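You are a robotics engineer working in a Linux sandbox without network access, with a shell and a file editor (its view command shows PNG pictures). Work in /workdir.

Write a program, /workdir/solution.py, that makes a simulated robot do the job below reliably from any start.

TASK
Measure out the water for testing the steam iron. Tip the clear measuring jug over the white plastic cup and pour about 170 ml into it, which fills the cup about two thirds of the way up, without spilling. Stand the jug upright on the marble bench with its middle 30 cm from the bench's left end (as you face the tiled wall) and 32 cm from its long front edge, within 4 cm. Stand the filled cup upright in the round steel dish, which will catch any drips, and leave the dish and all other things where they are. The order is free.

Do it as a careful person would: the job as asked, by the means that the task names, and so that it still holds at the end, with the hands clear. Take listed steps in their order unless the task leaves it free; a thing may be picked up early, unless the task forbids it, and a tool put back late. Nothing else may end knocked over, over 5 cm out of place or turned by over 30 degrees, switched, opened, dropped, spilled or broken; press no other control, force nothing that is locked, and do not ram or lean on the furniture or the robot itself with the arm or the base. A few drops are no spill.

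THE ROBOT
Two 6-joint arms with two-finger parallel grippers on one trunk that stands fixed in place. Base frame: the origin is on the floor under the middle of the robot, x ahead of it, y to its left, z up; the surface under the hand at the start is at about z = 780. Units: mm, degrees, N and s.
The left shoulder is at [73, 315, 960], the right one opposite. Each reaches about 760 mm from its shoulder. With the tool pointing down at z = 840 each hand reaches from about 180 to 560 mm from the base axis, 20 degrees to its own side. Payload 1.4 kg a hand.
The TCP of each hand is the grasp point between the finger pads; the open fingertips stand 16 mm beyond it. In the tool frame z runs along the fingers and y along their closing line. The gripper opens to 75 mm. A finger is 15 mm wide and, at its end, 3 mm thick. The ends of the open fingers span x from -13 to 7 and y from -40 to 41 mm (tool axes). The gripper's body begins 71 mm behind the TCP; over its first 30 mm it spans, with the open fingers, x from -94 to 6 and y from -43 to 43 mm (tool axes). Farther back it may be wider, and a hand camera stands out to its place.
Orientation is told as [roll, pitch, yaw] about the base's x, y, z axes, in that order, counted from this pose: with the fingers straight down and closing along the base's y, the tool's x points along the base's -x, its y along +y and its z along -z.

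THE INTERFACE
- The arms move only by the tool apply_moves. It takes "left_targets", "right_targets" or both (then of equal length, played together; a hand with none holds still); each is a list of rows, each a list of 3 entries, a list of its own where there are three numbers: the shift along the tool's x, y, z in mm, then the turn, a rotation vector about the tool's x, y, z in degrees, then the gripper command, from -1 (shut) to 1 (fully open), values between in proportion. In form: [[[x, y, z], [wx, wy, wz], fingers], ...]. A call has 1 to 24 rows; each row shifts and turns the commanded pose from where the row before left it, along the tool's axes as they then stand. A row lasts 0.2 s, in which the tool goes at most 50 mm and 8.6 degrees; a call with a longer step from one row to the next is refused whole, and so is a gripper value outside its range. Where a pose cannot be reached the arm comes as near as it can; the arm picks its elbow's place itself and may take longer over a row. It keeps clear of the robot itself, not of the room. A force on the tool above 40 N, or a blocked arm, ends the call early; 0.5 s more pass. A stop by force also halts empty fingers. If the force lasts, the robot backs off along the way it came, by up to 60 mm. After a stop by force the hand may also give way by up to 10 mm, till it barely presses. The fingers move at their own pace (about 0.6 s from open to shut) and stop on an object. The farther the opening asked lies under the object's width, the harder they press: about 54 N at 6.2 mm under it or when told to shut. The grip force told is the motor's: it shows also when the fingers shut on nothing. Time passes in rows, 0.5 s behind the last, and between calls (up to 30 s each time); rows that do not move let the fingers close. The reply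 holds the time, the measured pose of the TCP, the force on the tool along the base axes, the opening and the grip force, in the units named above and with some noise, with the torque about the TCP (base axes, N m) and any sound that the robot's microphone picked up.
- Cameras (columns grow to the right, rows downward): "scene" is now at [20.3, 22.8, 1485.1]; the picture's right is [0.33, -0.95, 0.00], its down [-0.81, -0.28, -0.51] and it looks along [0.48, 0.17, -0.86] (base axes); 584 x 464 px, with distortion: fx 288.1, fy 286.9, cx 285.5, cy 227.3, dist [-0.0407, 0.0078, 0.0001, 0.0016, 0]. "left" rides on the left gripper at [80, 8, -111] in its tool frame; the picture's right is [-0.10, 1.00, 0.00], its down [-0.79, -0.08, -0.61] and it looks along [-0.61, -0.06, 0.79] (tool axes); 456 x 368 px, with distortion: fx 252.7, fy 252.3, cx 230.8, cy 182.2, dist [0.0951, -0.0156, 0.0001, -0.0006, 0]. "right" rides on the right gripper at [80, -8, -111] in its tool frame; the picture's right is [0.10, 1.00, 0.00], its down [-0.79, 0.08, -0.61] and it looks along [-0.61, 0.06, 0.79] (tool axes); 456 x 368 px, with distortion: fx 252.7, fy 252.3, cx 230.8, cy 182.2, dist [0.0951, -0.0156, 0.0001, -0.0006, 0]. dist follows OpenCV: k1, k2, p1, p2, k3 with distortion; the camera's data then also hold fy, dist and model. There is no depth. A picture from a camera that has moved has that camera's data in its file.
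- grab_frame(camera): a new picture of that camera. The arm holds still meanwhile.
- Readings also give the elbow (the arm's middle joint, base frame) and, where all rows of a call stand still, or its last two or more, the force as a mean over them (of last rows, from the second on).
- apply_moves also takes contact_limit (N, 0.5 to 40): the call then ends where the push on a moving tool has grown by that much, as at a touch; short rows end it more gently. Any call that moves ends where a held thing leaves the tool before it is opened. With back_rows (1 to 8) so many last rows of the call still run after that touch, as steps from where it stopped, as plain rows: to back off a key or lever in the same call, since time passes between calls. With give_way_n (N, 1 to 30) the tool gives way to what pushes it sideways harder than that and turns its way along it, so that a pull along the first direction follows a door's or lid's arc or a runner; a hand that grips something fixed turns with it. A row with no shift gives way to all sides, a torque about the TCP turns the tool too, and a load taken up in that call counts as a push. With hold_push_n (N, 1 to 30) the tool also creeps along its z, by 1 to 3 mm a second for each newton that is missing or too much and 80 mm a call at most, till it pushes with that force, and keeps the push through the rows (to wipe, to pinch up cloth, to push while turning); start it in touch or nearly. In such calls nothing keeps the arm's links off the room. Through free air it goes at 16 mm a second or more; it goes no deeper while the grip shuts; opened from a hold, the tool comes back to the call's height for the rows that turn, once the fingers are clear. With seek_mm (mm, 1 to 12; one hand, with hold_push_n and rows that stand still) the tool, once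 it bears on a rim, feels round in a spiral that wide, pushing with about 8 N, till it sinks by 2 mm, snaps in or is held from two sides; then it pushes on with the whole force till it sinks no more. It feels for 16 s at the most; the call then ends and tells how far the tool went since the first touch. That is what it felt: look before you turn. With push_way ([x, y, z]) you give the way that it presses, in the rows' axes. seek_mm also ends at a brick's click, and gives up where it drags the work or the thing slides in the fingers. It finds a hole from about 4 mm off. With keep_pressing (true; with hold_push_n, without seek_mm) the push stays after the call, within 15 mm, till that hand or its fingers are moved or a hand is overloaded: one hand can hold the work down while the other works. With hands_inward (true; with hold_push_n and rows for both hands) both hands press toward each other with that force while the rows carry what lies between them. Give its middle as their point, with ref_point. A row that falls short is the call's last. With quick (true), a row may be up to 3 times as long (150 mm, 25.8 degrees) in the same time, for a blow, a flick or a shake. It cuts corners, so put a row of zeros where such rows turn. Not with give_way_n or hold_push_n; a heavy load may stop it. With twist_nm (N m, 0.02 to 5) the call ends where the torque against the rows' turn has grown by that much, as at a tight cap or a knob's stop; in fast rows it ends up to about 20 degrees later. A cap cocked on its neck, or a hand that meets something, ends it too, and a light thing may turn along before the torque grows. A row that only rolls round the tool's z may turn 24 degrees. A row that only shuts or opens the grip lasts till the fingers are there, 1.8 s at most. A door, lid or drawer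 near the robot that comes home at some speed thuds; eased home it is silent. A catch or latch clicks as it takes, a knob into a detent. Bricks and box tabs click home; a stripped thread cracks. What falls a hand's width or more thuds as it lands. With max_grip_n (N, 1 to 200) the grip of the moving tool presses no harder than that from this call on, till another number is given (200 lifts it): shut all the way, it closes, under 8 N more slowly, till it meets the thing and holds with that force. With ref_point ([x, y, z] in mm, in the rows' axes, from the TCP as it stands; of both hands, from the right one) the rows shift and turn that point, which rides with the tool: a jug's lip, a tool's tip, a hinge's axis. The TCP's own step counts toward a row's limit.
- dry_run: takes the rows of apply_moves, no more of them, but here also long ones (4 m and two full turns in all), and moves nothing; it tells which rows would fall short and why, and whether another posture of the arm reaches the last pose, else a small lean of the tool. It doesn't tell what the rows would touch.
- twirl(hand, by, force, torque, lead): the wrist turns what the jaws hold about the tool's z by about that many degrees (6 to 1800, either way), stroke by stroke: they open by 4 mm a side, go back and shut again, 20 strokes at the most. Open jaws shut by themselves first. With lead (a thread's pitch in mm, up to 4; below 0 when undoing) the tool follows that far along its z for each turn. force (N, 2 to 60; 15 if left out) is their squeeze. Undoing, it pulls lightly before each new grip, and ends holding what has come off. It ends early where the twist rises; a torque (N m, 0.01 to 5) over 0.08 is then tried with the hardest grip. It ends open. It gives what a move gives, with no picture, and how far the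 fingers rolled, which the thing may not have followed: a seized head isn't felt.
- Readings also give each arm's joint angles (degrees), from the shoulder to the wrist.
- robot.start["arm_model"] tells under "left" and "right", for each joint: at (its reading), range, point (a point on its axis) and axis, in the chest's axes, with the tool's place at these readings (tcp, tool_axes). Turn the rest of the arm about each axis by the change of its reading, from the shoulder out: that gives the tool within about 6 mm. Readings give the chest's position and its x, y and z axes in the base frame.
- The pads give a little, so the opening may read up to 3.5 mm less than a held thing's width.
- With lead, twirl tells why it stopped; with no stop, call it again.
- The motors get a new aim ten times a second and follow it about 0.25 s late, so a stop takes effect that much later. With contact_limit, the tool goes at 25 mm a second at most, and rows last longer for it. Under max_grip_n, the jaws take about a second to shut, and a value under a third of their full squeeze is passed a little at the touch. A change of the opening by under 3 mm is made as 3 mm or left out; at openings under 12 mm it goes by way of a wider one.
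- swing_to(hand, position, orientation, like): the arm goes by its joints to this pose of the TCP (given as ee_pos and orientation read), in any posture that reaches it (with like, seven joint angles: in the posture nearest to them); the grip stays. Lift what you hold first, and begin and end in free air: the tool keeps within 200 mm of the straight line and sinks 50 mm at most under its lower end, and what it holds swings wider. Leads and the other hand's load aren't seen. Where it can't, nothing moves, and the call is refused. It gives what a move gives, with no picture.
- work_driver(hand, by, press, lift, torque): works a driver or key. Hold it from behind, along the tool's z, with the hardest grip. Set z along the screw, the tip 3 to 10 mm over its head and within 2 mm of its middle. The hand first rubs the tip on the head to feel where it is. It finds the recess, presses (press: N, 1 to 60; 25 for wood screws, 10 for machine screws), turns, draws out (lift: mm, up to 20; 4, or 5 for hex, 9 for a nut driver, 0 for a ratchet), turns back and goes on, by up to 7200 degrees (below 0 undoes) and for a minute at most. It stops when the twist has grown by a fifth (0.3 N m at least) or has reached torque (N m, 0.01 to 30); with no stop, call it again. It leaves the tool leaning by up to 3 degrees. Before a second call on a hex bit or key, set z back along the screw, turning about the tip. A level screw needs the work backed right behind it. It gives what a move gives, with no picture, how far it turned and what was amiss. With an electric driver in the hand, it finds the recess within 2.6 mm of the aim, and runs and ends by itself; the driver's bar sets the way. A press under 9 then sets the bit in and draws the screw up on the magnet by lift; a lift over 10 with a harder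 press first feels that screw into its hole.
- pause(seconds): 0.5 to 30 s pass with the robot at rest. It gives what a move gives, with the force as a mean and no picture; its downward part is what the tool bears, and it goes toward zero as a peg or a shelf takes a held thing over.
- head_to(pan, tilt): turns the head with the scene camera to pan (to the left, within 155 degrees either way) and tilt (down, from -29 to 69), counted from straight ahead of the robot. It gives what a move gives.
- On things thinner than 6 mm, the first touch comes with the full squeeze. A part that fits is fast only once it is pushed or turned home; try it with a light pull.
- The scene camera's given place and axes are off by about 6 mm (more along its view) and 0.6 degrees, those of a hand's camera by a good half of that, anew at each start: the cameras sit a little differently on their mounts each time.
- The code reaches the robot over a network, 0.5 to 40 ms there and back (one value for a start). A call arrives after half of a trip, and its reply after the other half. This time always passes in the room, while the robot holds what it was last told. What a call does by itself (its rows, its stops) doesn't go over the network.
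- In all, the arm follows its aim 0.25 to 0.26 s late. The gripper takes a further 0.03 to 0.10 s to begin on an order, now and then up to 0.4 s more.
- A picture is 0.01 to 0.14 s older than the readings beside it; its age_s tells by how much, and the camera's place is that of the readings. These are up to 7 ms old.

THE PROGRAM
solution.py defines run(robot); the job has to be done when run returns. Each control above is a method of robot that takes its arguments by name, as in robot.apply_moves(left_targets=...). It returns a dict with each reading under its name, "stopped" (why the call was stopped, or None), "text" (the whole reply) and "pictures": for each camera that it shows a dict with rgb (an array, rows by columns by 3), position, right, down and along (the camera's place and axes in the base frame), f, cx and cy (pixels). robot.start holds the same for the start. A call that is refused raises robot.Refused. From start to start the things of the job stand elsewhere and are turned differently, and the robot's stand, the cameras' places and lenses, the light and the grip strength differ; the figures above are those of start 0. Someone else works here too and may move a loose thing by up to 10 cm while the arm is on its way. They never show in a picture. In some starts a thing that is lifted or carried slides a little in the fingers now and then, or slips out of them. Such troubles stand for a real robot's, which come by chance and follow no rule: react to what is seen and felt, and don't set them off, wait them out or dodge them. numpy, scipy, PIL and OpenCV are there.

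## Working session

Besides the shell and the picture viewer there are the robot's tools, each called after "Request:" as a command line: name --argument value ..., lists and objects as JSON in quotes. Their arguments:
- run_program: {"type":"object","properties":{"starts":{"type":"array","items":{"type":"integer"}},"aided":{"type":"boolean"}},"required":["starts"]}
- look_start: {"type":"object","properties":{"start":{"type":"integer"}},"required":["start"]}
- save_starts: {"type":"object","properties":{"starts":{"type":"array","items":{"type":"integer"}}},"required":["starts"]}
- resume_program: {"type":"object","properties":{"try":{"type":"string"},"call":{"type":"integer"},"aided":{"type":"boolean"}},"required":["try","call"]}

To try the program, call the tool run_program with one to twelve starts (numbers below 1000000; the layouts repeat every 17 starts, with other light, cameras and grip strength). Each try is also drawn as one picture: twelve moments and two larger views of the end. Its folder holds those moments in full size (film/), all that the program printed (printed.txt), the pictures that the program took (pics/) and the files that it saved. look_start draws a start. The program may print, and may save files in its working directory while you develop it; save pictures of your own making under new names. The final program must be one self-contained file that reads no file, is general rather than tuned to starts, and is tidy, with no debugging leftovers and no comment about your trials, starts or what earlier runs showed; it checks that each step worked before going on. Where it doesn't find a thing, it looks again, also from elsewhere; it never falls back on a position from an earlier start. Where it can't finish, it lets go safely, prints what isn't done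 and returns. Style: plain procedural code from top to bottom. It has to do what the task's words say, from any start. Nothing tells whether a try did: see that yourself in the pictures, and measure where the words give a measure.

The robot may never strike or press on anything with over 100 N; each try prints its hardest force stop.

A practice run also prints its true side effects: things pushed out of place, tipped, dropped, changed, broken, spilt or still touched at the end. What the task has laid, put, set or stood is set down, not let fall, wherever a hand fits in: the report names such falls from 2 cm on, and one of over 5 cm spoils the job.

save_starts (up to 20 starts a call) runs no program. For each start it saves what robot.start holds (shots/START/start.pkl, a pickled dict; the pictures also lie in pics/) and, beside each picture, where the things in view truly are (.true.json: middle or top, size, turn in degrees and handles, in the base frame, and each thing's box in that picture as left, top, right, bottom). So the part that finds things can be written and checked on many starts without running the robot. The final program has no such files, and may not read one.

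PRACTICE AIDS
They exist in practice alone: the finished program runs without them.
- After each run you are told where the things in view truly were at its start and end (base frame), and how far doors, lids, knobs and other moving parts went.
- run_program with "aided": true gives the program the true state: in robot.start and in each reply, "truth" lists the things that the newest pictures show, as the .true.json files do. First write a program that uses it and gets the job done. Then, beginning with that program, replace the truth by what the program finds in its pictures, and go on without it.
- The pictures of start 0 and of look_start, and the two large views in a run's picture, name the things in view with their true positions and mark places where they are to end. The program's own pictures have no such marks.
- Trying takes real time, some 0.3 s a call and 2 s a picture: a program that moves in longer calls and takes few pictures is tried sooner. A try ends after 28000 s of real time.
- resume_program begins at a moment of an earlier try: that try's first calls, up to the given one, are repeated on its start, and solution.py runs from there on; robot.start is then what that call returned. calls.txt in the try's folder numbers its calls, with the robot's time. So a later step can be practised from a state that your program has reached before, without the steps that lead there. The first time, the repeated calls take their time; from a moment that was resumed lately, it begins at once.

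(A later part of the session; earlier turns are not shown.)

View /tmp/m.png

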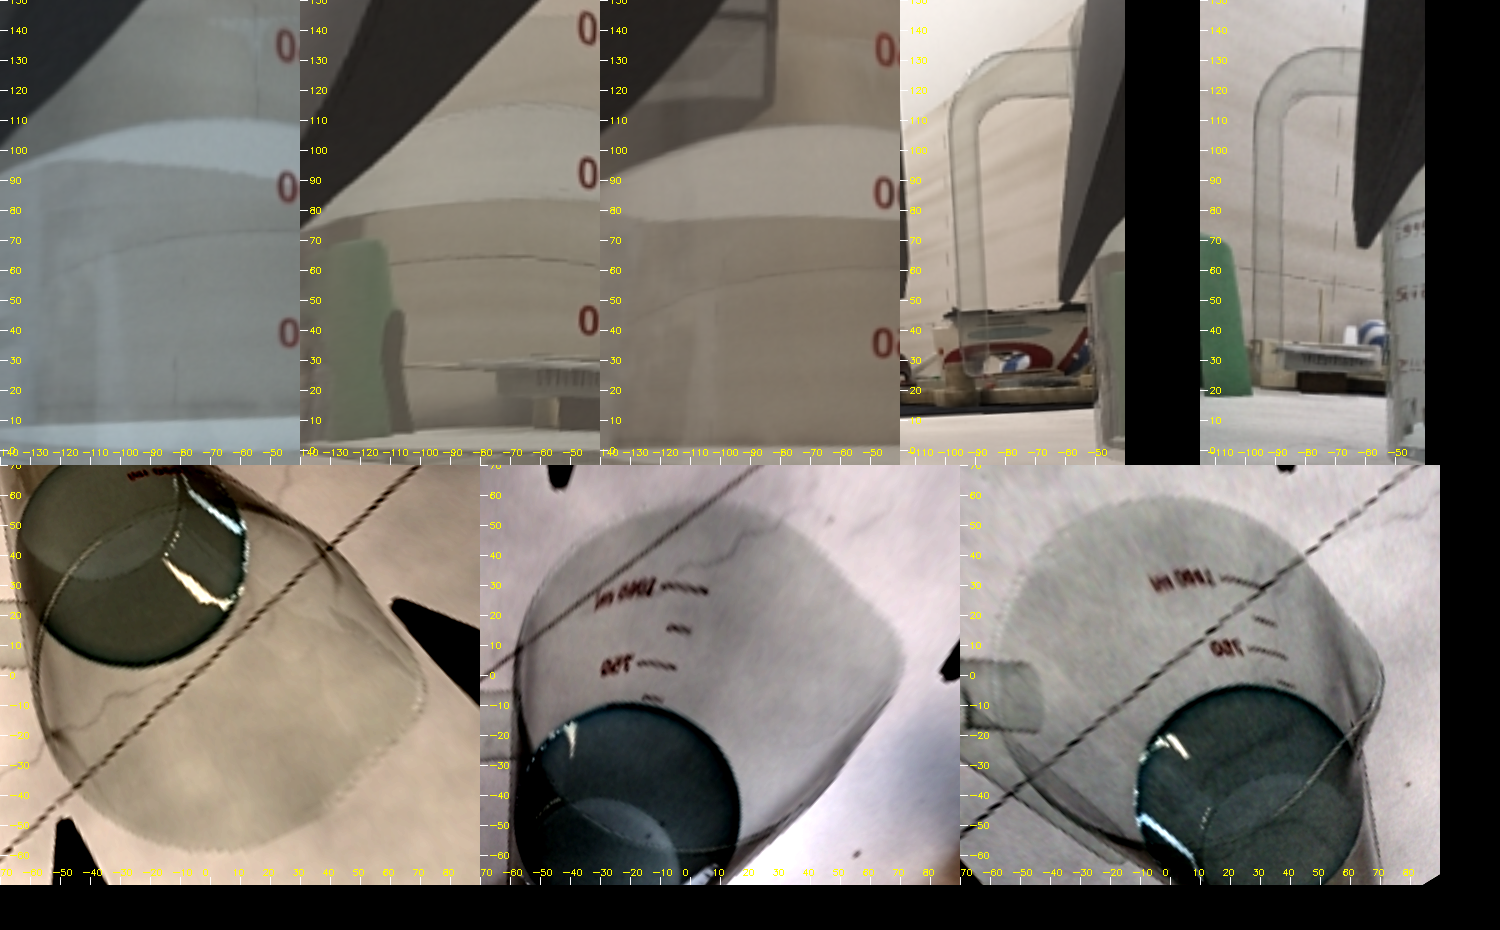

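```bash
cd /workdir; ls; ls dev; wc -l dev/*.py
```

```text
dev
pics
runs
shots
solution.py
start0
a1.py
a2.py
a3.py
a4.py
base.py
core.py
counter
dbg.py
e1.py
e10.py
e11.py
e12.py
e13.py
e14.py
e15.py
e16.py
e2.py
e3.py
e4.py
e5.py
e6.py
e7.py
e8.py
e9.py
ex.py
fit0.py
lay.py
mont.py
plan.py
plan0.py
plan1.py
plan2.py
pr.sh
shape.py
vis0.py
   77 dev/a1.py
   82 dev/a2.py
  122 dev/a3.py
  101 dev/a4.py
   58 dev/base.py
  225 dev/core.py
   18 dev/dbg.py
   54 dev/e1.py
   37 dev/e10.py
   30 dev/e11.py
   15 dev/e12.py
   18 dev/e13.py
   28 dev/e14.py
   26 dev/e15.py
   15 dev/e16.py
   41 dev/e2.py
   23 dev/e3.py
   34 dev/e4.py
   25 dev/e5.py
   29 dev/e6.py
   39 dev/e7.py
   25 dev/e8.py
   22 dev/e9.py
   70 dev/ex.py
   46 dev/fit0.py
    8 dev/lay.py
   31 dev/mont.py
  213 dev/plan.py
   22 dev/plan0.py
   49 dev/plan1.py
   13 dev/plan2.py
   42 dev/shape.py
   10 dev/vis0.py
 1648 total
```

```bash
cd /workdir; cat dev/core.py
```

```text
import itertools

import numpy as np
import cv2
from scipy.spatial.transform import Rotation, Slerp

UP = np.array([0.0, 0.0, 1.0])
DOWNWARD = np.diag([-1.0, 1.0, -1.0])
HANDS = ('left', 'right')

# The arms: link lengths (mm), joint limits (degrees), stiffness (N m / rad) and friction (degrees).
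ARM_BASE = {'left': np.array([60.0, 300.0, 960.0]), 'right': np.array([60.0, -300.0, 960.0])}
SHOULDER, UPPER_ARM, FOREARM, WRIST, HAND, HAND_OFFSET, ELBOW_ZERO = 20.0, 264.0, 252.2, 74.0, 166.3, 43.8, 13.8
JOINT_LOW = np.array([-148.0, -88.0, 2.0, -88.0, -88.0, -118.0])
JOINT_HIGH = np.array([148.0, 118.0, 175.0, 88.0, 88.0, 118.0])
STIFFNESS = np.array([80.0, 80.0, 80.0, 11.5, 11.0, 11.0])
FRICTION = np.array([0.2, 0.4, 0.3, 0.3, 0.25, 0.3])
LOAD_FRICTION = 0.2
CAMERA_IN_TOOL = {'left': np.array([80.0, 8.0, -111.0]), 'right': np.array([80.0, -8.0, -111.0])}


class Trouble(Exception):
    """A step did not work and the job cannot go on."""


# ---------------------------------------------------------------- geometry

def turn(axis, degrees):
    axis = np.asarray(axis, float)
    return Rotation.from_rotvec(axis / np.linalg.norm(axis) * np.radians(degrees)).as_matrix()


def way(degrees):
    """The level unit vector with this heading."""
    return np.array([np.cos(np.radians(degrees)), np.sin(np.radians(degrees)), 0.0])


def heading(vector):
    return float(np.degrees(np.arctan2(vector[1], vector[0])))


def wrap(degrees):
    return (degrees + 180.0) % 360.0 - 180.0


def flat(vector):
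    return float(np.hypot(vector[0], vector[1]))


def tool_axes(toward, lean):
    """The tool leaning from straight down toward a heading, its camera underneath."""
    return turn(UP, toward) @ turn([0, 1, 0], -lean) @ DOWNWARD


def ease(t):
    t = np.clip(t, 0.0, 1.0)
    return t * t * (3.0 - 2.0 * t)


# ---------------------------------------------------------------- arm model

def joints_for(hand, point, axes):
    """The joint angles for a tool pose, and the room left to the nearest limit (below 0: out of reach)."""
    along, side = axes[:, 2], axes[:, 0]
    wrist = point - HAND * along - HAND_OFFSET * side - ARM_BASE[hand]
    swing = heading(wrist)
    out, across = way(swing), way(swing + 90.0)
    pitch = np.arctan2(-along[2], along @ out)
    r, z = flat(wrist) - SHOULDER - WRIST * np.cos(pitch), wrist[2] + WRIST * np.sin(pitch)
    span = np.hypot(r, z)
    d = np.clip(span, 30.0, UPPER_ARM + FOREARM - 1e-6)
    lift = np.arctan2(z, r) + np.arccos((UPPER_ARM ** 2 + d ** 2 - FOREARM ** 2) / (2 * UPPER_ARM * d))
    bend = np.pi - np.arccos((UPPER_ARM ** 2 + FOREARM ** 2 - d ** 2) / (2 * UPPER_ARM * FOREARM))
    unrolled = -(np.sin(pitch) * out + np.cos(pitch) * UP)
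    roll = np.arctan2(np.cross(unrolled, side) @ along, unrolled @ side)
    q = np.array([swing, 90.0 - np.degrees(lift), np.degrees(bend) + ELBOW_ZERO, np.degrees(pitch + lift - bend) - ELBOW_ZERO,
                  np.degrees(np.arcsin(np.clip(along @ across, -1, 1))), np.degrees(roll)])
    return q, min(np.min(q - JOINT_LOW), np.min(JOINT_HIGH - q), (UPPER_ARM + FOREARM - span) / 2.0)


def arm_chain(hand, q):
    """The tool pose at these joint angles, and a point on each joint with its axis."""
    out, across = way(q[0]), way(q[0] + 90.0)
    lift = np.radians(90.0 - q[1])
    fore = lift - np.radians(q[2] - ELBOW_ZERO)
    pitch, side_turn, roll = np.radians(q[3] + ELBOW_ZERO) - fore, np.radians(q[4]), np.radians(q[5])
    shoulder = ARM_BASE[hand] + SHOULDER * out
    elbow = shoulder + UPPER_ARM * (np.cos(lift) * out + np.sin(lift) * UP)
    cuff = elbow + FOREARM * (np.cos(fore) * out + np.sin(fore) * UP)
    forward, unrolled = np.cos(pitch) * out - np.sin(pitch) * UP, -(np.sin(pitch) * out + np.cos(pitch) * UP)
    wrist = cuff + WRIST * forward
    along = np.cos(side_turn) * forward + np.sin(side_turn) * across
    side = np.cos(roll) * unrolled + np.sin(roll) * np.cross(along, unrolled)
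    points = np.array([ARM_BASE[hand], shoulder, elbow, cuff, wrist, wrist])
    point = wrist + HAND * along + HAND_OFFSET * side
    return point, np.column_stack([side, np.cross(along, side), along]), points, np.array([UP, across, across, across, -unrolled, along])


def sag(hand, q, weight, centre):
    """How far each joint yields to a weight whose centre is given in the tool's axes."""
    point, axes, points, joint_axes = arm_chain(hand, q)
    torque = np.sum(joint_axes * np.cross(point + axes @ centre - points, -weight * UP), axis=1) / 1000.0
    return np.degrees(torque / STIFFNESS)


# ---------------------------------------------------------------- moving

def read_pose(reading, hand):
    axes = Rotation.from_euler('xyz', reading[hand + '_orientation'], degrees=True).as_matrix() @ DOWNWARD
    return np.array(reading[hand + '_ee_pos'], float), axes


def new_arm(robot, hand):
    """What is kept about an arm: its last reading, the pose meant, the pose commanded and what it bears."""
    pose = read_pose(robot.start, hand)
    return {'robot': robot, 'hand': hand, 'reading': robot.start, 'pose': pose, 'aim': pose, 'opening': 75.0,
            'trim': np.zeros(6), 'weight': 0.0, 'centre': np.zeros(3)}


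def measured(arm):
    return read_pose(arm['reading'], arm['hand'])


def send(arm, aims, **options):
    """Play commanded poses, one a row. Gives the reason if the robot stopped early."""
    rows, reached = [], []
    point, axes = arm['aim']
    fingers = float(np.clip(arm['opening'] / 37.5 - 1.0, -1.0, 1.0))
    for next_point, next_axes in aims:
        shift, spin = next_point - point, Rotation.from_matrix(axes.T @ next_axes).as_rotvec()
        parts = int(max(np.linalg.norm(shift) / 48.0, np.degrees(np.linalg.norm(spin)) / 8.3)) + 1
        for _ in range(parts):
            rows.append([(axes.T @ shift / parts).tolist(), np.degrees(spin / parts).tolist(), fingers])
            point, axes = point + shift / parts, axes @ Rotation.from_rotvec(spin / parts).as_matrix()
            reached.append((point, axes))
    for first in range(0, len(rows), 24):
        arm['reading'] = arm['robot'].apply_moves(**{arm['hand'] + '_targets': rows[first:first + 24]}, **options)
        arm['aim'] = reached[min(first + 24, len(rows)) - 1]
        if arm['reading']['stopped']:
            return arm['reading']['stopped']
    return None


def follow(arm, poses, weights=None, learn=True, **options):
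    """Lead the tool through poses, one a row, allowing for sag and friction. Gives the reason of an early stop."""
    hand = arm['hand']
    weights = np.full(len(poses), arm['weight']) if weights is None else weights
    last = joints_for(hand, *measured(arm))[0]
    drag, aims = np.zeros(6), []
    for pose, weight in zip(poses, weights):
        q = joints_for(hand, *pose)[0]
        moving = np.abs(q - last) > 0.12
        drag[moving], last[moving] = np.sign(q - last)[moving], q[moving]
        yields = sag(hand, q, weight, arm['centre'])
        rest = q - yields + arm['trim']
        aims.append(arm_chain(hand, rest + drag * (FRICTION + LOAD_FRICTION * np.abs(yields)))[:2])
    aims += [aims[-1], arm_chain(hand, rest)[:2]]
    arm['pose'], arm['weight'] = poses[-1], weights[-1]
    stopped = send(arm, aims, **options)
    if stopped:
        arm['pose'] = measured(arm)
        q = joints_for(hand, *arm['pose'])[0]
        arm['aim'] = arm_chain(hand, q - sag(hand, q, arm['weight'], arm['centre']))[:2]
    elif learn:
        arm['trim'] = np.clip(arm['trim'] + 0.7 * np.abs(drag) * (q - joints_for(hand, *measured(arm))[0]), -3.0, 3.0)
    return stopped


def line(start, end, speed=25.0, spin=5.0):
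    """Poses on a straight line, eased at both ends; speed and spin are a row's mean step."""
    rotvec = Rotation.from_matrix(start[1].T @ end[1]).as_rotvec()
    count = int(max(np.linalg.norm(end[0] - start[0]) / speed, np.degrees(np.linalg.norm(rotvec)) / spin)) + 1
    return [(start[0] + t * (end[0] - start[0]), start[1] @ Rotation.from_rotvec(t * rotvec).as_matrix())
            for t in ease(np.arange(1, count + 1) / count)]


def arc(hand, start, end):
    """Poses on the way that the joints take when they all turn evenly."""
    first, last = joints_for(hand, *start)[0], joints_for(hand, *end)[0]
    count = int(np.abs(last - first).max() / 4.5) + 1
    return [arm_chain(hand, first + t * (last - first))[:2] for t in ease(np.arange(1, count + 1) / count)]


def settle(arm, within=2.0, tries=3):
    """Correct the pose until the readings agree with it."""
    for _ in range(tries):
        if np.linalg.norm(measured(arm)[0] - arm['pose'][0]) < within:
            return None
        stopped = follow(arm, [arm['pose']])
        if stopped:
            return stopped
    return None


def set_fingers(arm, opening, **options):
    arm['opening'] = opening
    send(arm, [arm['aim']] * 5, **options)
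    return arm['reading'][arm['hand'] + '_width']


# ---------------------------------------------------------------- cameras

def camera_axes(picture):
    return np.array([picture['right'], picture['down'], picture['along']], float)


def project(picture, points):
    """Pixels (column, row) of points in the base frame; points far outside the view land outside the picture."""
    local = (np.asarray(points, float) - picture['position']) @ camera_axes(picture).T
    depth = np.maximum(local[..., 2], 1.0)
    x, y = np.clip(local[..., 0] / depth, -1.8, 1.8), np.clip(local[..., 1] / depth, -1.8, 1.8)
    k1, k2, p1, p2, k3 = picture['dist']
    r2 = np.minimum(x * x + y * y, 3.0)
    scale = 1 + r2 * (k1 + r2 * (k2 + r2 * k3))
    column = picture['f'] * (x * scale + 2 * p1 * x * y + p2 * (r2 + 2 * x * x)) + picture['cx']
    row = picture['fy'] * (y * scale + 2 * p2 * x * y + p1 * (r2 + 2 * y * y)) + picture['cy']
    return np.stack([column, row], axis=-1)


def sight_lines(picture, pixels):
    """The unit vectors, in the base frame, along which these pixels look."""
    matrix = np.array([[picture['f'], 0, picture['cx']], [0, picture['fy'], picture['cy']], [0, 0, 1.0]])
    level = cv2.undistortPoints(np.asarray(pixels, float).reshape(-1, 1, 2), matrix, np.array(picture['dist'], float))[:, 0]
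    lines = np.column_stack([level, np.ones(len(level))]) @ camera_axes(picture)
    return lines / np.linalg.norm(lines, axis=1, keepdims=True)
```

```bash
cd /workdir; cat dev/plan.py
```

```text
# ---------------------------------------------------------------- planning

BENCH_Z = 780.0
CUP_HEIGHT, CUP_TOP, CUP_FOOT = 100.0, 37.0, 28.0
DISH_HEIGHT, DISH_TOP, DISH_FLOOR = 42.0, 75.0, 14.0
LIP, GRIP_POINT, JUG_CENTRE = np.array([73.5, 0.0, 145.0]), np.array([-92.0, 0.0, 72.0]), np.array([5.0, 0.0, 42.0])
JUG_LEAN, GRIP_FLEX = 70.0, 5.0
CAMERA_AXES = {'left': np.array([[-0.10, 1.0, 0.0], [-0.79, -0.08, -0.61], [-0.61, -0.06, 0.79]]),
               'right': np.array([[0.10, 1.0, 0.0], [-0.79, 0.08, -0.61], [-0.61, 0.06, 0.79]])}
# Balls (x, y, z, radius) that cover the hand, in the tool's axes, and the jug, in its own.
HAND_BALLS = np.array([[0, 0, 0, 20], [-15, 25, -35, 25], [-15, -25, -35, 25], [-19, 20, -88, 35], [-19, -20, -88, 35],
                       [-69, 20, -88, 35], [-69, -20, -88, 35], [-44, 0, -135, 46], [80, 0, -111, 18], [40, 0, -118, 14]], float)
JUG_BALLS = np.array([[0, 0, 55, 55], [3, 0, 105, 64], [-90, 0, 50, 15]]
                     + [[*(32 * way(angle)[:2]), 15, 19] for angle in range(0, 360, 60)], float)


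def jug_axes(spout, tilt):
    return turn(UP, spout) @ turn([0, 1, 0], tilt)


def holding(jug, side, flex=GRIP_FLEX):
    """The tool pose that holds the jug (foot, spout heading, tilt) by its handle; the soft pads let it hang by flex."""
    foot, spout, tilt = jug
    return foot + jug_axes(spout, tilt) @ GRIP_POINT, jug_axes(spout, tilt - flex) @ tool_axes(-90.0 * side, JUG_LEAN)


def pouring(cup, spout, tilt, near=1.0):
    """The jug with its lip over the cup, or, with near below 1, still short of it and higher."""
    lip = cup + (CUP_HEIGHT + 55.0 - 30.0 * near) * UP - (34.0 - 20.0 * near) * way(spout)
    return lip - jug_axes(spout, tilt) @ LIP, spout, tilt


def parked(hand, swing):
    return ARM_BASE[hand] + 230.0 * way(swing) + 50.0 * UP, tool_axes(swing, 25.0)


def view_pose(hand, target, bearing, elevation, distance, spot=(0.0, -0.22), roll=0.0):
    """The tool pose from which the hand's camera has the target at this spot of its picture."""
    sight = np.cos(np.radians(elevation)) * way(bearing) - np.sin(np.radians(elevation)) * UP
    left = turn(sight, roll) @ way(bearing + 90.0)
    ray = np.array([spot[0], spot[1], 1.0]) @ CAMERA_AXES[hand]
    ray /= np.linalg.norm(ray)
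    across = np.array([0.0, 1.0, 0.0]) - ray[1] * ray
    across /= np.linalg.norm(across)
    axes = np.column_stack([sight, left, np.cross(sight, left)]) @ np.array([ray, across, np.cross(ray, across)])
    return target - distance * sight - axes @ CAMERA_IN_TOOL[hand], axes


def placed(balls, point, axes):
    return np.column_stack([point + balls[:, :3] @ axes.T, balls[:, 3]])


def arm_balls(hand, pose):
    _, _, elbow, cuff, wrist, _ = arm_chain(hand, joints_for(hand, *pose)[0])[2]
    links = np.column_stack([[wrist, cuff, (elbow + 2 * cuff) / 3, (2 * elbow + cuff) / 3, elbow], [58, 50, 45, 45, 55]])
    return np.vstack([placed(HAND_BALLS, *pose), links])


def jug_balls(jug):
    return placed(JUG_BALLS, jug[0], jug_axes(jug[1], jug[2]))


def gap_between(balls, others):
    return np.min(np.linalg.norm(balls[:, None, :3] - others[:, :3], axis=2) - balls[:, None, 3] - others[:, 3])


def obstacles(scene, *names):
    """Upright cylinders (x, y, radius, top) for these things, the robot's plate and the cluttered back of the bench."""
    sizes = {'cup': (CUP_TOP, CUP_HEIGHT), 'dish': (DISH_TOP, DISH_HEIGHT), 'jug': (62.0, LIP[2])}
    rows = [[*(scene['corner'] + 5520.0 * way(scene['depth']))[:2], 5000.0, BENCH_Z + 300.0]]
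    rows += [[-20.0, y, 145.0, 895.0] for y in range(-320, 321, 80)]
    rows += [[*scene[name][:2], sizes[name][0], BENCH_Z + sizes[name][1]] for name in names]
    if 'jug' in names:
        rows.append([*(scene['jug'] + GRIP_POINT[0] * way(scene['spout']))[:2], 15.0, BENCH_Z + LIP[2]])
    return np.array(rows)


def gap_to(balls, things):
    beside = np.linalg.norm(balls[:, None, :2] - things[:, :2], axis=2) - things[:, 2]
    above = balls[:, None, 2] - things[:, 3]
    outside = np.hypot(np.maximum(beside, 0.0), np.maximum(above, 0.0))
    return np.min(outside + np.minimum(np.maximum(beside, above), 0.0) - balls[:, None, 3])


def loaded_room(pose, weight, centre):
    """The room that the left arm has with the jug, for the pose and for its command, and how far the wrist sags."""
    q, room = joints_for('left', *pose)
    yields = sag('left', q, weight, centre)
    return min(room, joints_for('left', *arm_chain('left', q - yields)[:2])[1]), abs(yields[3])


def jug_load_centre(side):
    return tool_axes(-90.0 * side, JUG_LEAN).T @ (JUG_CENTRE - GRIP_POINT)


def plan_watch(cup, spout, side, tilt):
    """The best pose from which the right camera sees into the cup, and the jug beside it, with its merit."""
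    jugs = [pouring(cup, spout, tilt - 16.0, 0.0), pouring(cup, spout, tilt + 12.0)]
    taken = np.vstack([arm_balls('left', holding(jug, side)) for jug in jugs] + [jug_balls(jug) for jug in jugs])
    ring = np.array([way(angle) for angle in range(0, 360, 45)])
    cup_points = np.vstack([cup + CUP_HEIGHT * UP + 45.0 * ring, cup + 34.0 * ring])
    jug_points = jugs[0][0] + np.vstack([58.0 * ring + 145.0 * UP, 52.0 * ring + 70.0 * UP]) @ jug_axes(*jugs[0][1:]).T
    best = (-np.inf, None)
    for ahead, elevation, distance, spot, roll in itertools.product(
            (-20, 0, 20, 40), (48, 56), (250, 290, 330), ((-0.3, -0.3), (0.0, -0.45), (0.3, -0.3)), range(-90, 91, 30)):
        pose = view_pose('right', cup + CUP_HEIGHT * UP, spout + side * (90.0 + ahead), elevation, distance, spot, roll)
        room = joints_for('right', *pose)[1]
        if room < 8.0:
            continue
        local = (np.vstack([cup_points, jug_points]) - pose[0] - pose[1] @ CAMERA_IN_TOOL['right']) @ pose[1] @ CAMERA_AXES['right'].T
        x, y = local[:, 0] / local[:, 2], local[:, 1] / local[:, 2]
        free = (np.abs(x) < 0.8) & (y > -0.66) & (y < np.minimum(np.abs(x) - 0.19, 0.25))
        gap = gap_between(arm_balls('right', pose), taken)
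        merit = (30.0 * free[:8].mean() + 10.0 * free[8:16].mean() + 10.0 * free[16:].mean() + 0.8 * min(gap - 45.0, 0.0)
                 + 0.3 * min(room - 16.0, 0.0) - distance / 20.0 + elevation / 4.0 - abs(ahead - 20.0) / 15.0)
        if gap > 22.0 and merit > best[0]:
            best = (merit, pose)
    return best


def plan_pour(scene, side, weight, tilt):
    """The spout's heading for pouring and the right hand's pose for watching it."""
    cup, options = scene['cup'], []
    for off in range(-60, 11, 5):
        spout = heading(cup - ARM_BASE['left']) + off + 90.0 * side
        jugs = [pouring(cup, spout, tilt - 16.0, 0.0), pouring(cup, spout, tilt), pouring(cup, spout, tilt + 12.0)]
        rooms, sags = zip(*[loaded_room(holding(jug, side), weight, jug_load_centre(side)) for jug in jugs])
        gap = min(gap_to(np.vstack([arm_balls('left', holding(jug, side)), jug_balls(jug)]), obstacles(scene, 'dish')) for jug in jugs)
        if min(rooms) > 4.0 and gap > 5.0:
            options.append((2.0 * min(min(rooms) - 16.0, 0.0) + min(gap - 25.0, 0.0) - 4.0 * sags[0], spout))
    best = (-np.inf, None, None)
    for merit, spout in sorted(options, reverse=True):
        if merit + 41.0 > best[0]:
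            sight, pose = plan_watch(cup, spout, side, tilt)
            best = max(best, (merit + sight, spout, pose), key=lambda plan: plan[0])
    if best[2] is None:
        raise Trouble('the cup stands where the jug cannot be tipped over it')
    return best[1:]


def plan_carry(start, end, side, weight, things, other_arm):
    """Tool poses that take the jug from start to end on the lowest clear way; the wrist swings about the arm's base."""
    ends = []
    for jug in (start, end):
        grip, toward = holding(jug, side)[0], jug[1] - 90.0 * side
        reach = grip - 140.0 * way(toward) - ARM_BASE['left']
        ends.append(np.array([heading(reach), flat(reach), grip[2], wrap(toward - heading(reach))]))
    best = (-np.inf, None)
    for level, bulge in itertools.product((30.0, 80.0, 135.0), (0.0, 35.0, -35.0, -70.0)):
        jugs = []
        for t in np.linspace(0.0, 1.0, 31):
            along = ease((t - 0.05) / 0.9)
            swing, reach, height, off = ends[0] + along * (ends[1] - ends[0])
            grip = ARM_BASE['left'] + (reach + bulge * np.sin(np.pi * along)) * way(swing) + 140.0 * way(swing + off)
            grip[2] = height + max(BENCH_Z + GRIP_POINT[2] + level - height, 0.0) * ease(t / 0.25) * ease((1.0 - t) / 0.25)
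            spout, tilt = swing + off + 90.0 * side, start[2] * (1.0 - ease(t / 0.4)) + end[2] * ease((t - 0.6) / 0.4)
            jugs.append((grip - jug_axes(spout, tilt) @ GRIP_POINT, spout, tilt))
        room = min(loaded_room(holding(jug, side), weight, jug_load_centre(side))[0] for jug in jugs[2:-2:2])
        balls = np.vstack([np.vstack([arm_balls('left', holding(jug, side)), jug_balls(jug)]) for jug in jugs[5:-5:2]])
        gap = min(gap_to(balls, things), gap_between(balls, other_arm))
        merit = min(gap, 30.0) + 2.0 * min(room, 10.0) - level / 12.0 - abs(bulge) / 35.0
        if merit > best[0]:
            best = (merit, thinned([holding(jug, side) for jug in jugs]), gap, room, level, bulge, min(j[0][2]-48*np.sin(np.radians(j[2])) for j in jugs)-780)
    return best[1:]


def thinned(poses, step=38.0, spin=7.0):
    """A path's poses after the first, spaced evenly and as widely as a row allows."""
    points, turns = np.array([pose[0] for pose in poses]), Rotation.from_matrix([pose[1] for pose in poses])
    lengths = np.maximum(np.linalg.norm(np.diff(points, axis=0), axis=1) / step, np.degrees((turns[1:] * turns[:-1].inv()).magnitude()) / spin)
    marks = np.concatenate([[0.0], np.cumsum(lengths + 1e-6)])
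    picks = np.linspace(0.0, marks[-1], int(marks[-1]) + 2)[1:]
    return list(zip(np.column_stack([np.interp(picks, marks, column) for column in points.T]), Slerp(marks, turns)(picks).as_matrix()))


def plan_stand(scene, side, weight):
    """The jug standing at its place, turned so that the arm reaches it easily and the hand can draw back."""
    options = []
    for off in range(-60, 61, 5):
        spout = heading(scene['goal'] - ARM_BASE['left']) + off + 90.0 * side
        jug = (scene['goal'] + 6.0 * way(spout), spout, 0.0)
        pose = holding(jug, side)
        back = pose[0] - 70.0 * way(spout - 90.0 * side), pose[1]
        room, yields = loaded_room((pose[0] + 30.0 * UP, pose[1]), weight, jug_load_centre(side))
        gap = gap_to(np.vstack([arm_balls('left', pose), arm_balls('left', back)]), obstacles(scene, 'cup', 'dish'))
        options.append((min(room, joints_for('left', *back)[1], 20.0) + min(gap, 35.0) - 0.5 * yields, jug, room, gap, off))
    return max(options, key=lambda option: option[0])[1:]


def cup_pose(foot, toward, lean, back=0.0):
    """The right tool pose that holds the cup by its sides, or that stands back from there."""
    return foot + 55.0 * UP - (4.0 + back) * way(toward), tool_axes(toward, lean)


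def plan_cup(scene):
    """The lean of the right tool, and its headings for taking the cup and for standing it in the dish."""
    plans = []
    for lean in (66.0, 58.0):
        merits, headings = [], []
        for foot, others in ((scene['cup'], ('jug', 'dish')), (scene['dish'] + DISH_FLOOR * UP, ('jug',))):
            options = []
            for off in range(-70, 71, 5):
                toward = heading(foot - ARM_BASE['right']) + off
                poses = [cup_pose(foot + rise * UP, toward, lean, back) for back, rise in ((0, 0), (0, 60), (70, 0), (70, 60))]
                room = min(joints_for('right', *pose)[1] for pose in poses)
                gap = gap_to(np.vstack([arm_balls('right', pose) for pose in poses]), obstacles(scene, *others))
                options.append((min(room, 14.0) - 14.0 + 0.7 * min(gap - 25.0, 0.0) - abs(off) / 25.0, toward, off, room, gap))
            merits.append(max(options)[0])
            headings.append(max(options)[1:])
        plans.append((min(merits) + lean / 2.0, lean, *headings))
    return max(plans)[1:]
```

```bash
cd /workdir; cat dev/dbg.py dev/a4.py
```

```text
import pickle
np.set_printoptions(precision=1, suppress=True, linewidth=200)
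LOG, TRUTH = [], {}
def snap(arms, camera, tag=''):
    g = arms['left']['robot'].grab_frame(camera=camera)
    LOG.append(dict(pic=g['pictures'][camera], cam=camera, tag=tag, truth=g.get('truth'),
                    arms={h: dict(r={k: v for k, v in a['reading'].items() if k.startswith(h) or k == 'clock'}, pose=a['pose'], aim=a['aim'], weight=a['weight']) for h, a in arms.items()}))
    for t in g.get('truth') or []: TRUTH[t['name']] = t
    return g['pictures'][camera]
def save_log():
    pickle.dump(LOG, open('log.pkl', 'wb'))
def rep(arm, tag):
    h = arm['hand']; p, R = measured(arm); r = arm['reading']
    print('%5.1f' % r['clock'], h[0], tag, p, 'e', p - arm['pose'][0], np.degrees(Rotation.from_matrix(R @ arm['pose'][1].T).as_rotvec()), 'lag', joints_for(h, *arm['aim'])[0] - joints_for(h, p, R)[0], 'w', r[h + '_width'], (r['stopped'] or '')[:50])
import builtins
def print(*a, **k):
    with open('dbg.txt', 'a') as f: builtins.print(*a, file=f, **k)
def park(arm, swing):
    p, R = arm['pose']
    follow(arm, line((p, R), (np.array([p[0], p[1], max(p[2], 985.)]), R), 30) + [])
    follow(arm, arc(arm['hand'], arm['pose'], parked(arm['hand'], swing)))
def run(robot):
    try: job(robot)
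    finally: save_log()
def truth_scene():
    J = TRUTH['measuring jug']; S = {}
    S['spout'] = wrap(J['yaw'] + 180); S['jug'] = np.array(J['handles'][0]) + 93 * way(S['spout']); S['jug'][2] = 780
    S['cup'] = np.array([*TRUTH['plastic cup']['centre'][:2], 780.]); S['dish'] = np.array([*TRUTH['steel parts dish']['centre'][:2], 780.])
    B = TRUTH.get('marble bench top', {'top': [389., 615., 780.], 'yaw': -45}); d = S['depth'] = B['yaw'] + 90
    S['corner'] = np.array(B['top']) - 430 * way(d) - 390 * way(d - 90); S['goal'] = S['corner'] + 320 * way(d) + 300 * way(d - 90)
    return S
def raised(pose, h): return pose[0] + h * UP, pose[1]
def bear(arm, pose, weight=None, learn=True):
    hand = arm['hand']
    if weight is not None: arm['weight'] = weight
    q = joints_for(hand, *pose)[0]
    step = q - joints_for(hand, *measured(arm))[0]
    moving = np.abs(step) > 0.12
    drag = arm.setdefault('drag', np.zeros(6)); drag[moving] = np.sign(step)[moving]
    yields = sag(hand, q, arm['weight'], arm['centre'])
    arm['pose'], arm['aim'] = pose, arm_chain(hand, q - yields + arm['trim'] + drag * (FRICTION + LOAD_FRICTION * np.abs(yields)))[:2]
    t0 = arm['reading']['clock']
    arm['reading'] = arm['robot'].swing_to(hand=hand, position=arm['aim'][0].tolist(), like=arm['reading'][hand + '_joint angles'],
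        orientation=Rotation.from_matrix(arm['aim'][1] @ DOWNWARD).as_euler('xyz', degrees=True).tolist())
    err = q - joints_for(hand, *measured(arm))[0]
    if learn: arm['trim'] = np.clip(arm['trim'] + 0.5 * moving * err, -3, 3)
    print('dt %.1f' % (arm['reading']['clock'] - t0), 'step', step, 'err', err, 'e', measured(arm)[0] - pose[0], (arm['reading']['stopped'] or '')[:60])
    return arm['reading']['stopped']
def job(robot):
    arms = {h: new_arm(robot, h) for h in HANDS}; L, Rr = arms['left'], arms['right']
    for t in robot.start['truth']: TRUTH[t['name']] = t
    pan = robot.start['head pan, tilt'][0]
    park(L, 80 if pan < 40 else 20); park(Rr, -75)
    snap(arms, 'scene', 'survey'); S = truth_scene()
    az = heading(S['jug'] - ARM_BASE['left'])
    follow(L, arc('left', L['pose'], view_pose('left', S['jug'] + 80 * UP, az, 52, 290, (0, -0.42))))
    snap(arms, 'left', 'over'); S = truth_scene()
    s = 1 if wrap(S['spout'] - heading(S['jug'] - 92 * way(S['spout']) - ARM_BASE['left'])) > 0 else -1
    t = S['spout'] - 90 * s
    G = holding((S['jug'], S['spout'], 0), s, 0)
    back = lambda d: (G[0] - d * way(t), G[1])
    L['opening'] = 38
    follow(L, arc('left', L['pose'], raised(back(80), 110)))
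    follow(L, line(L['pose'], back(80), 15)); settle(L); snap(arms, 'left', 'pre80')
    follow(L, line(L['pose'], back(38), 10)); settle(L); snap(arms, 'left', 'pre38')
    follow(L, line(L['pose'], G, 6)); settle(L); snap(arms, 'left', 'pre0')
    w = set_fingers(L, 0); rep(L, 'grip'); snap(arms, 'left', 'gripped')
    if not 8 < w < 13: return
    L['centre'] = jug_load_centre(s); S = truth_scene()
    a, watch = plan_pour(S, s, 7, 48)
    Rr['opening'] = 4
    follow(Rr, arc('right', Rr['pose'], watch)); snap(arms, 'right', 'cup empty'); snap(arms, 'scene', 'cup empty')
    ready = pouring(S['cup'], a, 30, 0)
    start = (S['jug'] + 30 * UP, S['spout'], 0)
    path = plan_carry(start, ready, s, 7, obstacles(S, 'cup', 'dish'), arm_balls('right', watch))
    lift = [holding((S['jug'] + h * UP, S['spout'], 0), s, f) for h, f in ((0, 2.5), (8, 5), (30, 5))]
    print('carry', len(path[0]), np.array(path[1:]))
    for p, w in zip(lift, (3.5, 7, 7)): bear(L, p, w, learn=False)
    bear(L, lift[-1])
    for p in path[0][1::3][:-1] + path[0][-1:]: bear(L, p)
    def shots(tag):
        snap(arms, 'scene', tag); snap(arms, 'right', tag)
        J = TRUTH['measuring jug']; print('    ', tag, J['yaw'], round(wrap(a + 180)), J['tilt'], np.array(J['handles'][0]) - L['pose'][0] - 8 * jug_axes(a, 32)[:, 2])
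    bear(L, L['pose']); shots('ready')
    for b, n in ((32, .5), (33, 1), (33.5, 1), (34, 1), (34.5, 1), (35, 1), (35.5, 1), (36, 1)): bear(L, holding(pouring(S['cup'], a, b, n), s))
    shots('near')
    bear(L, holding(ready, s))
    follow(Rr, arc('right', Rr['pose'], parked('right', -75)))
    stand = plan_stand(S, s, 7)[0]
    path = plan_carry(ready, (stand[0] + 30 * UP, stand[1], 0), s, 7, obstacles(S, 'cup', 'dish'), arm_balls('right', Rr['pose']))
    for p in path[0][1::3][:-1] + path[0][-1:]: bear(L, p)
    for h, f, w in ((12, 5, 7), (0, 5, 7), (0, 2.5, 3.5), (0, 0, 0)):
        L['trim'] *= w / 7
        bear(L, holding((stand[0] + h * UP, stand[1], 0), s, f), w, learn=False)
    rep(L, 'stood'); snap(arms, 'left', 'stood')
    set_fingers(L, 38); rep(L, 'opened'); snap(arms, 'left', 'opened')
    G = L['pose']; t = stand[1] - 90 * s
    follow(L, line(G, back(60), 10) + line(back(60), raised(back(70), 130), 20))
    park(L, 80 if pan < 40 else 20); snap(arms, 'scene', 'jug stood'); S = truth_scene()
    print('jug off', S['jug'] - stand[0], wrap(S['spout'] - stand[1]))
    lean, take, put = plan_cup(S); take, put = take[0], put[0]
    Rr['opening'] = 75
    follow(Rr, arc('right', Rr['pose'], raised(cup_pose(S['cup'], take, lean, 80), 100)))
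    follow(Rr, line(Rr['pose'], cup_pose(S['cup'], take, lean, 80), 15)); settle(Rr); snap(arms, 'right', 'cup80'); S = truth_scene()
    for d in (45, 20, 0):
        follow(Rr, line(Rr['pose'], cup_pose(S['cup'], take, lean, d), 6)); settle(Rr); snap(arms, 'right', 'cup%d' % d)
    def cup(tag):
        snap(arms, 'scene', tag); c = TRUTH['plastic cup']; p = measured(Rr)[0]
        print('    ', tag, 'cup-tcp', (np.array(c['centre']) - p) @ turn(UP, heading(Rr['pose'][1][:, 2])), 'tilt', c['tilt'], 'w', Rr['reading']['right_width'], Rr['reading']['right_gripper_force'], Rr['reading']['stopped'])
    cup('open')
    set_fingers(Rr, 0, max_grip_n=12); cup('shut'); snap(arms, 'right', 'cup shut')
    follow(Rr, line(Rr['pose'], cup_pose(S['cup'] + 65 * UP, take, lean), 10)); cup('lifted')
    follow(Rr, arc('right', Rr['pose'], cup_pose(S['dish'] + 65 * UP, put, lean))); settle(Rr); cup('over dish'); snap(arms, 'right', 'over dish'); S = truth_scene()
    follow(Rr, line(Rr['pose'], cup_pose(S['dish'] + 11 * UP, put, lean), 6)); cup('down')
    set_fingers(Rr, 75); cup('let go')
    follow(Rr, line(Rr['pose'], cup_pose(S['dish'] + 22 * UP, put, lean, 60), 8) )
    follow(Rr, line(Rr['pose'], cup_pose(S['dish'] + 130 * UP, put, lean, 70), 20)); park(Rr, -75)
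    snap(arms, 'scene', 'end'); S = truth_scene(); print('cup in dish', S['cup'] - S['dish'], TRUTH['plastic cup']['foot_top_z'], TRUTH['plastic cup']['tilt'])
```

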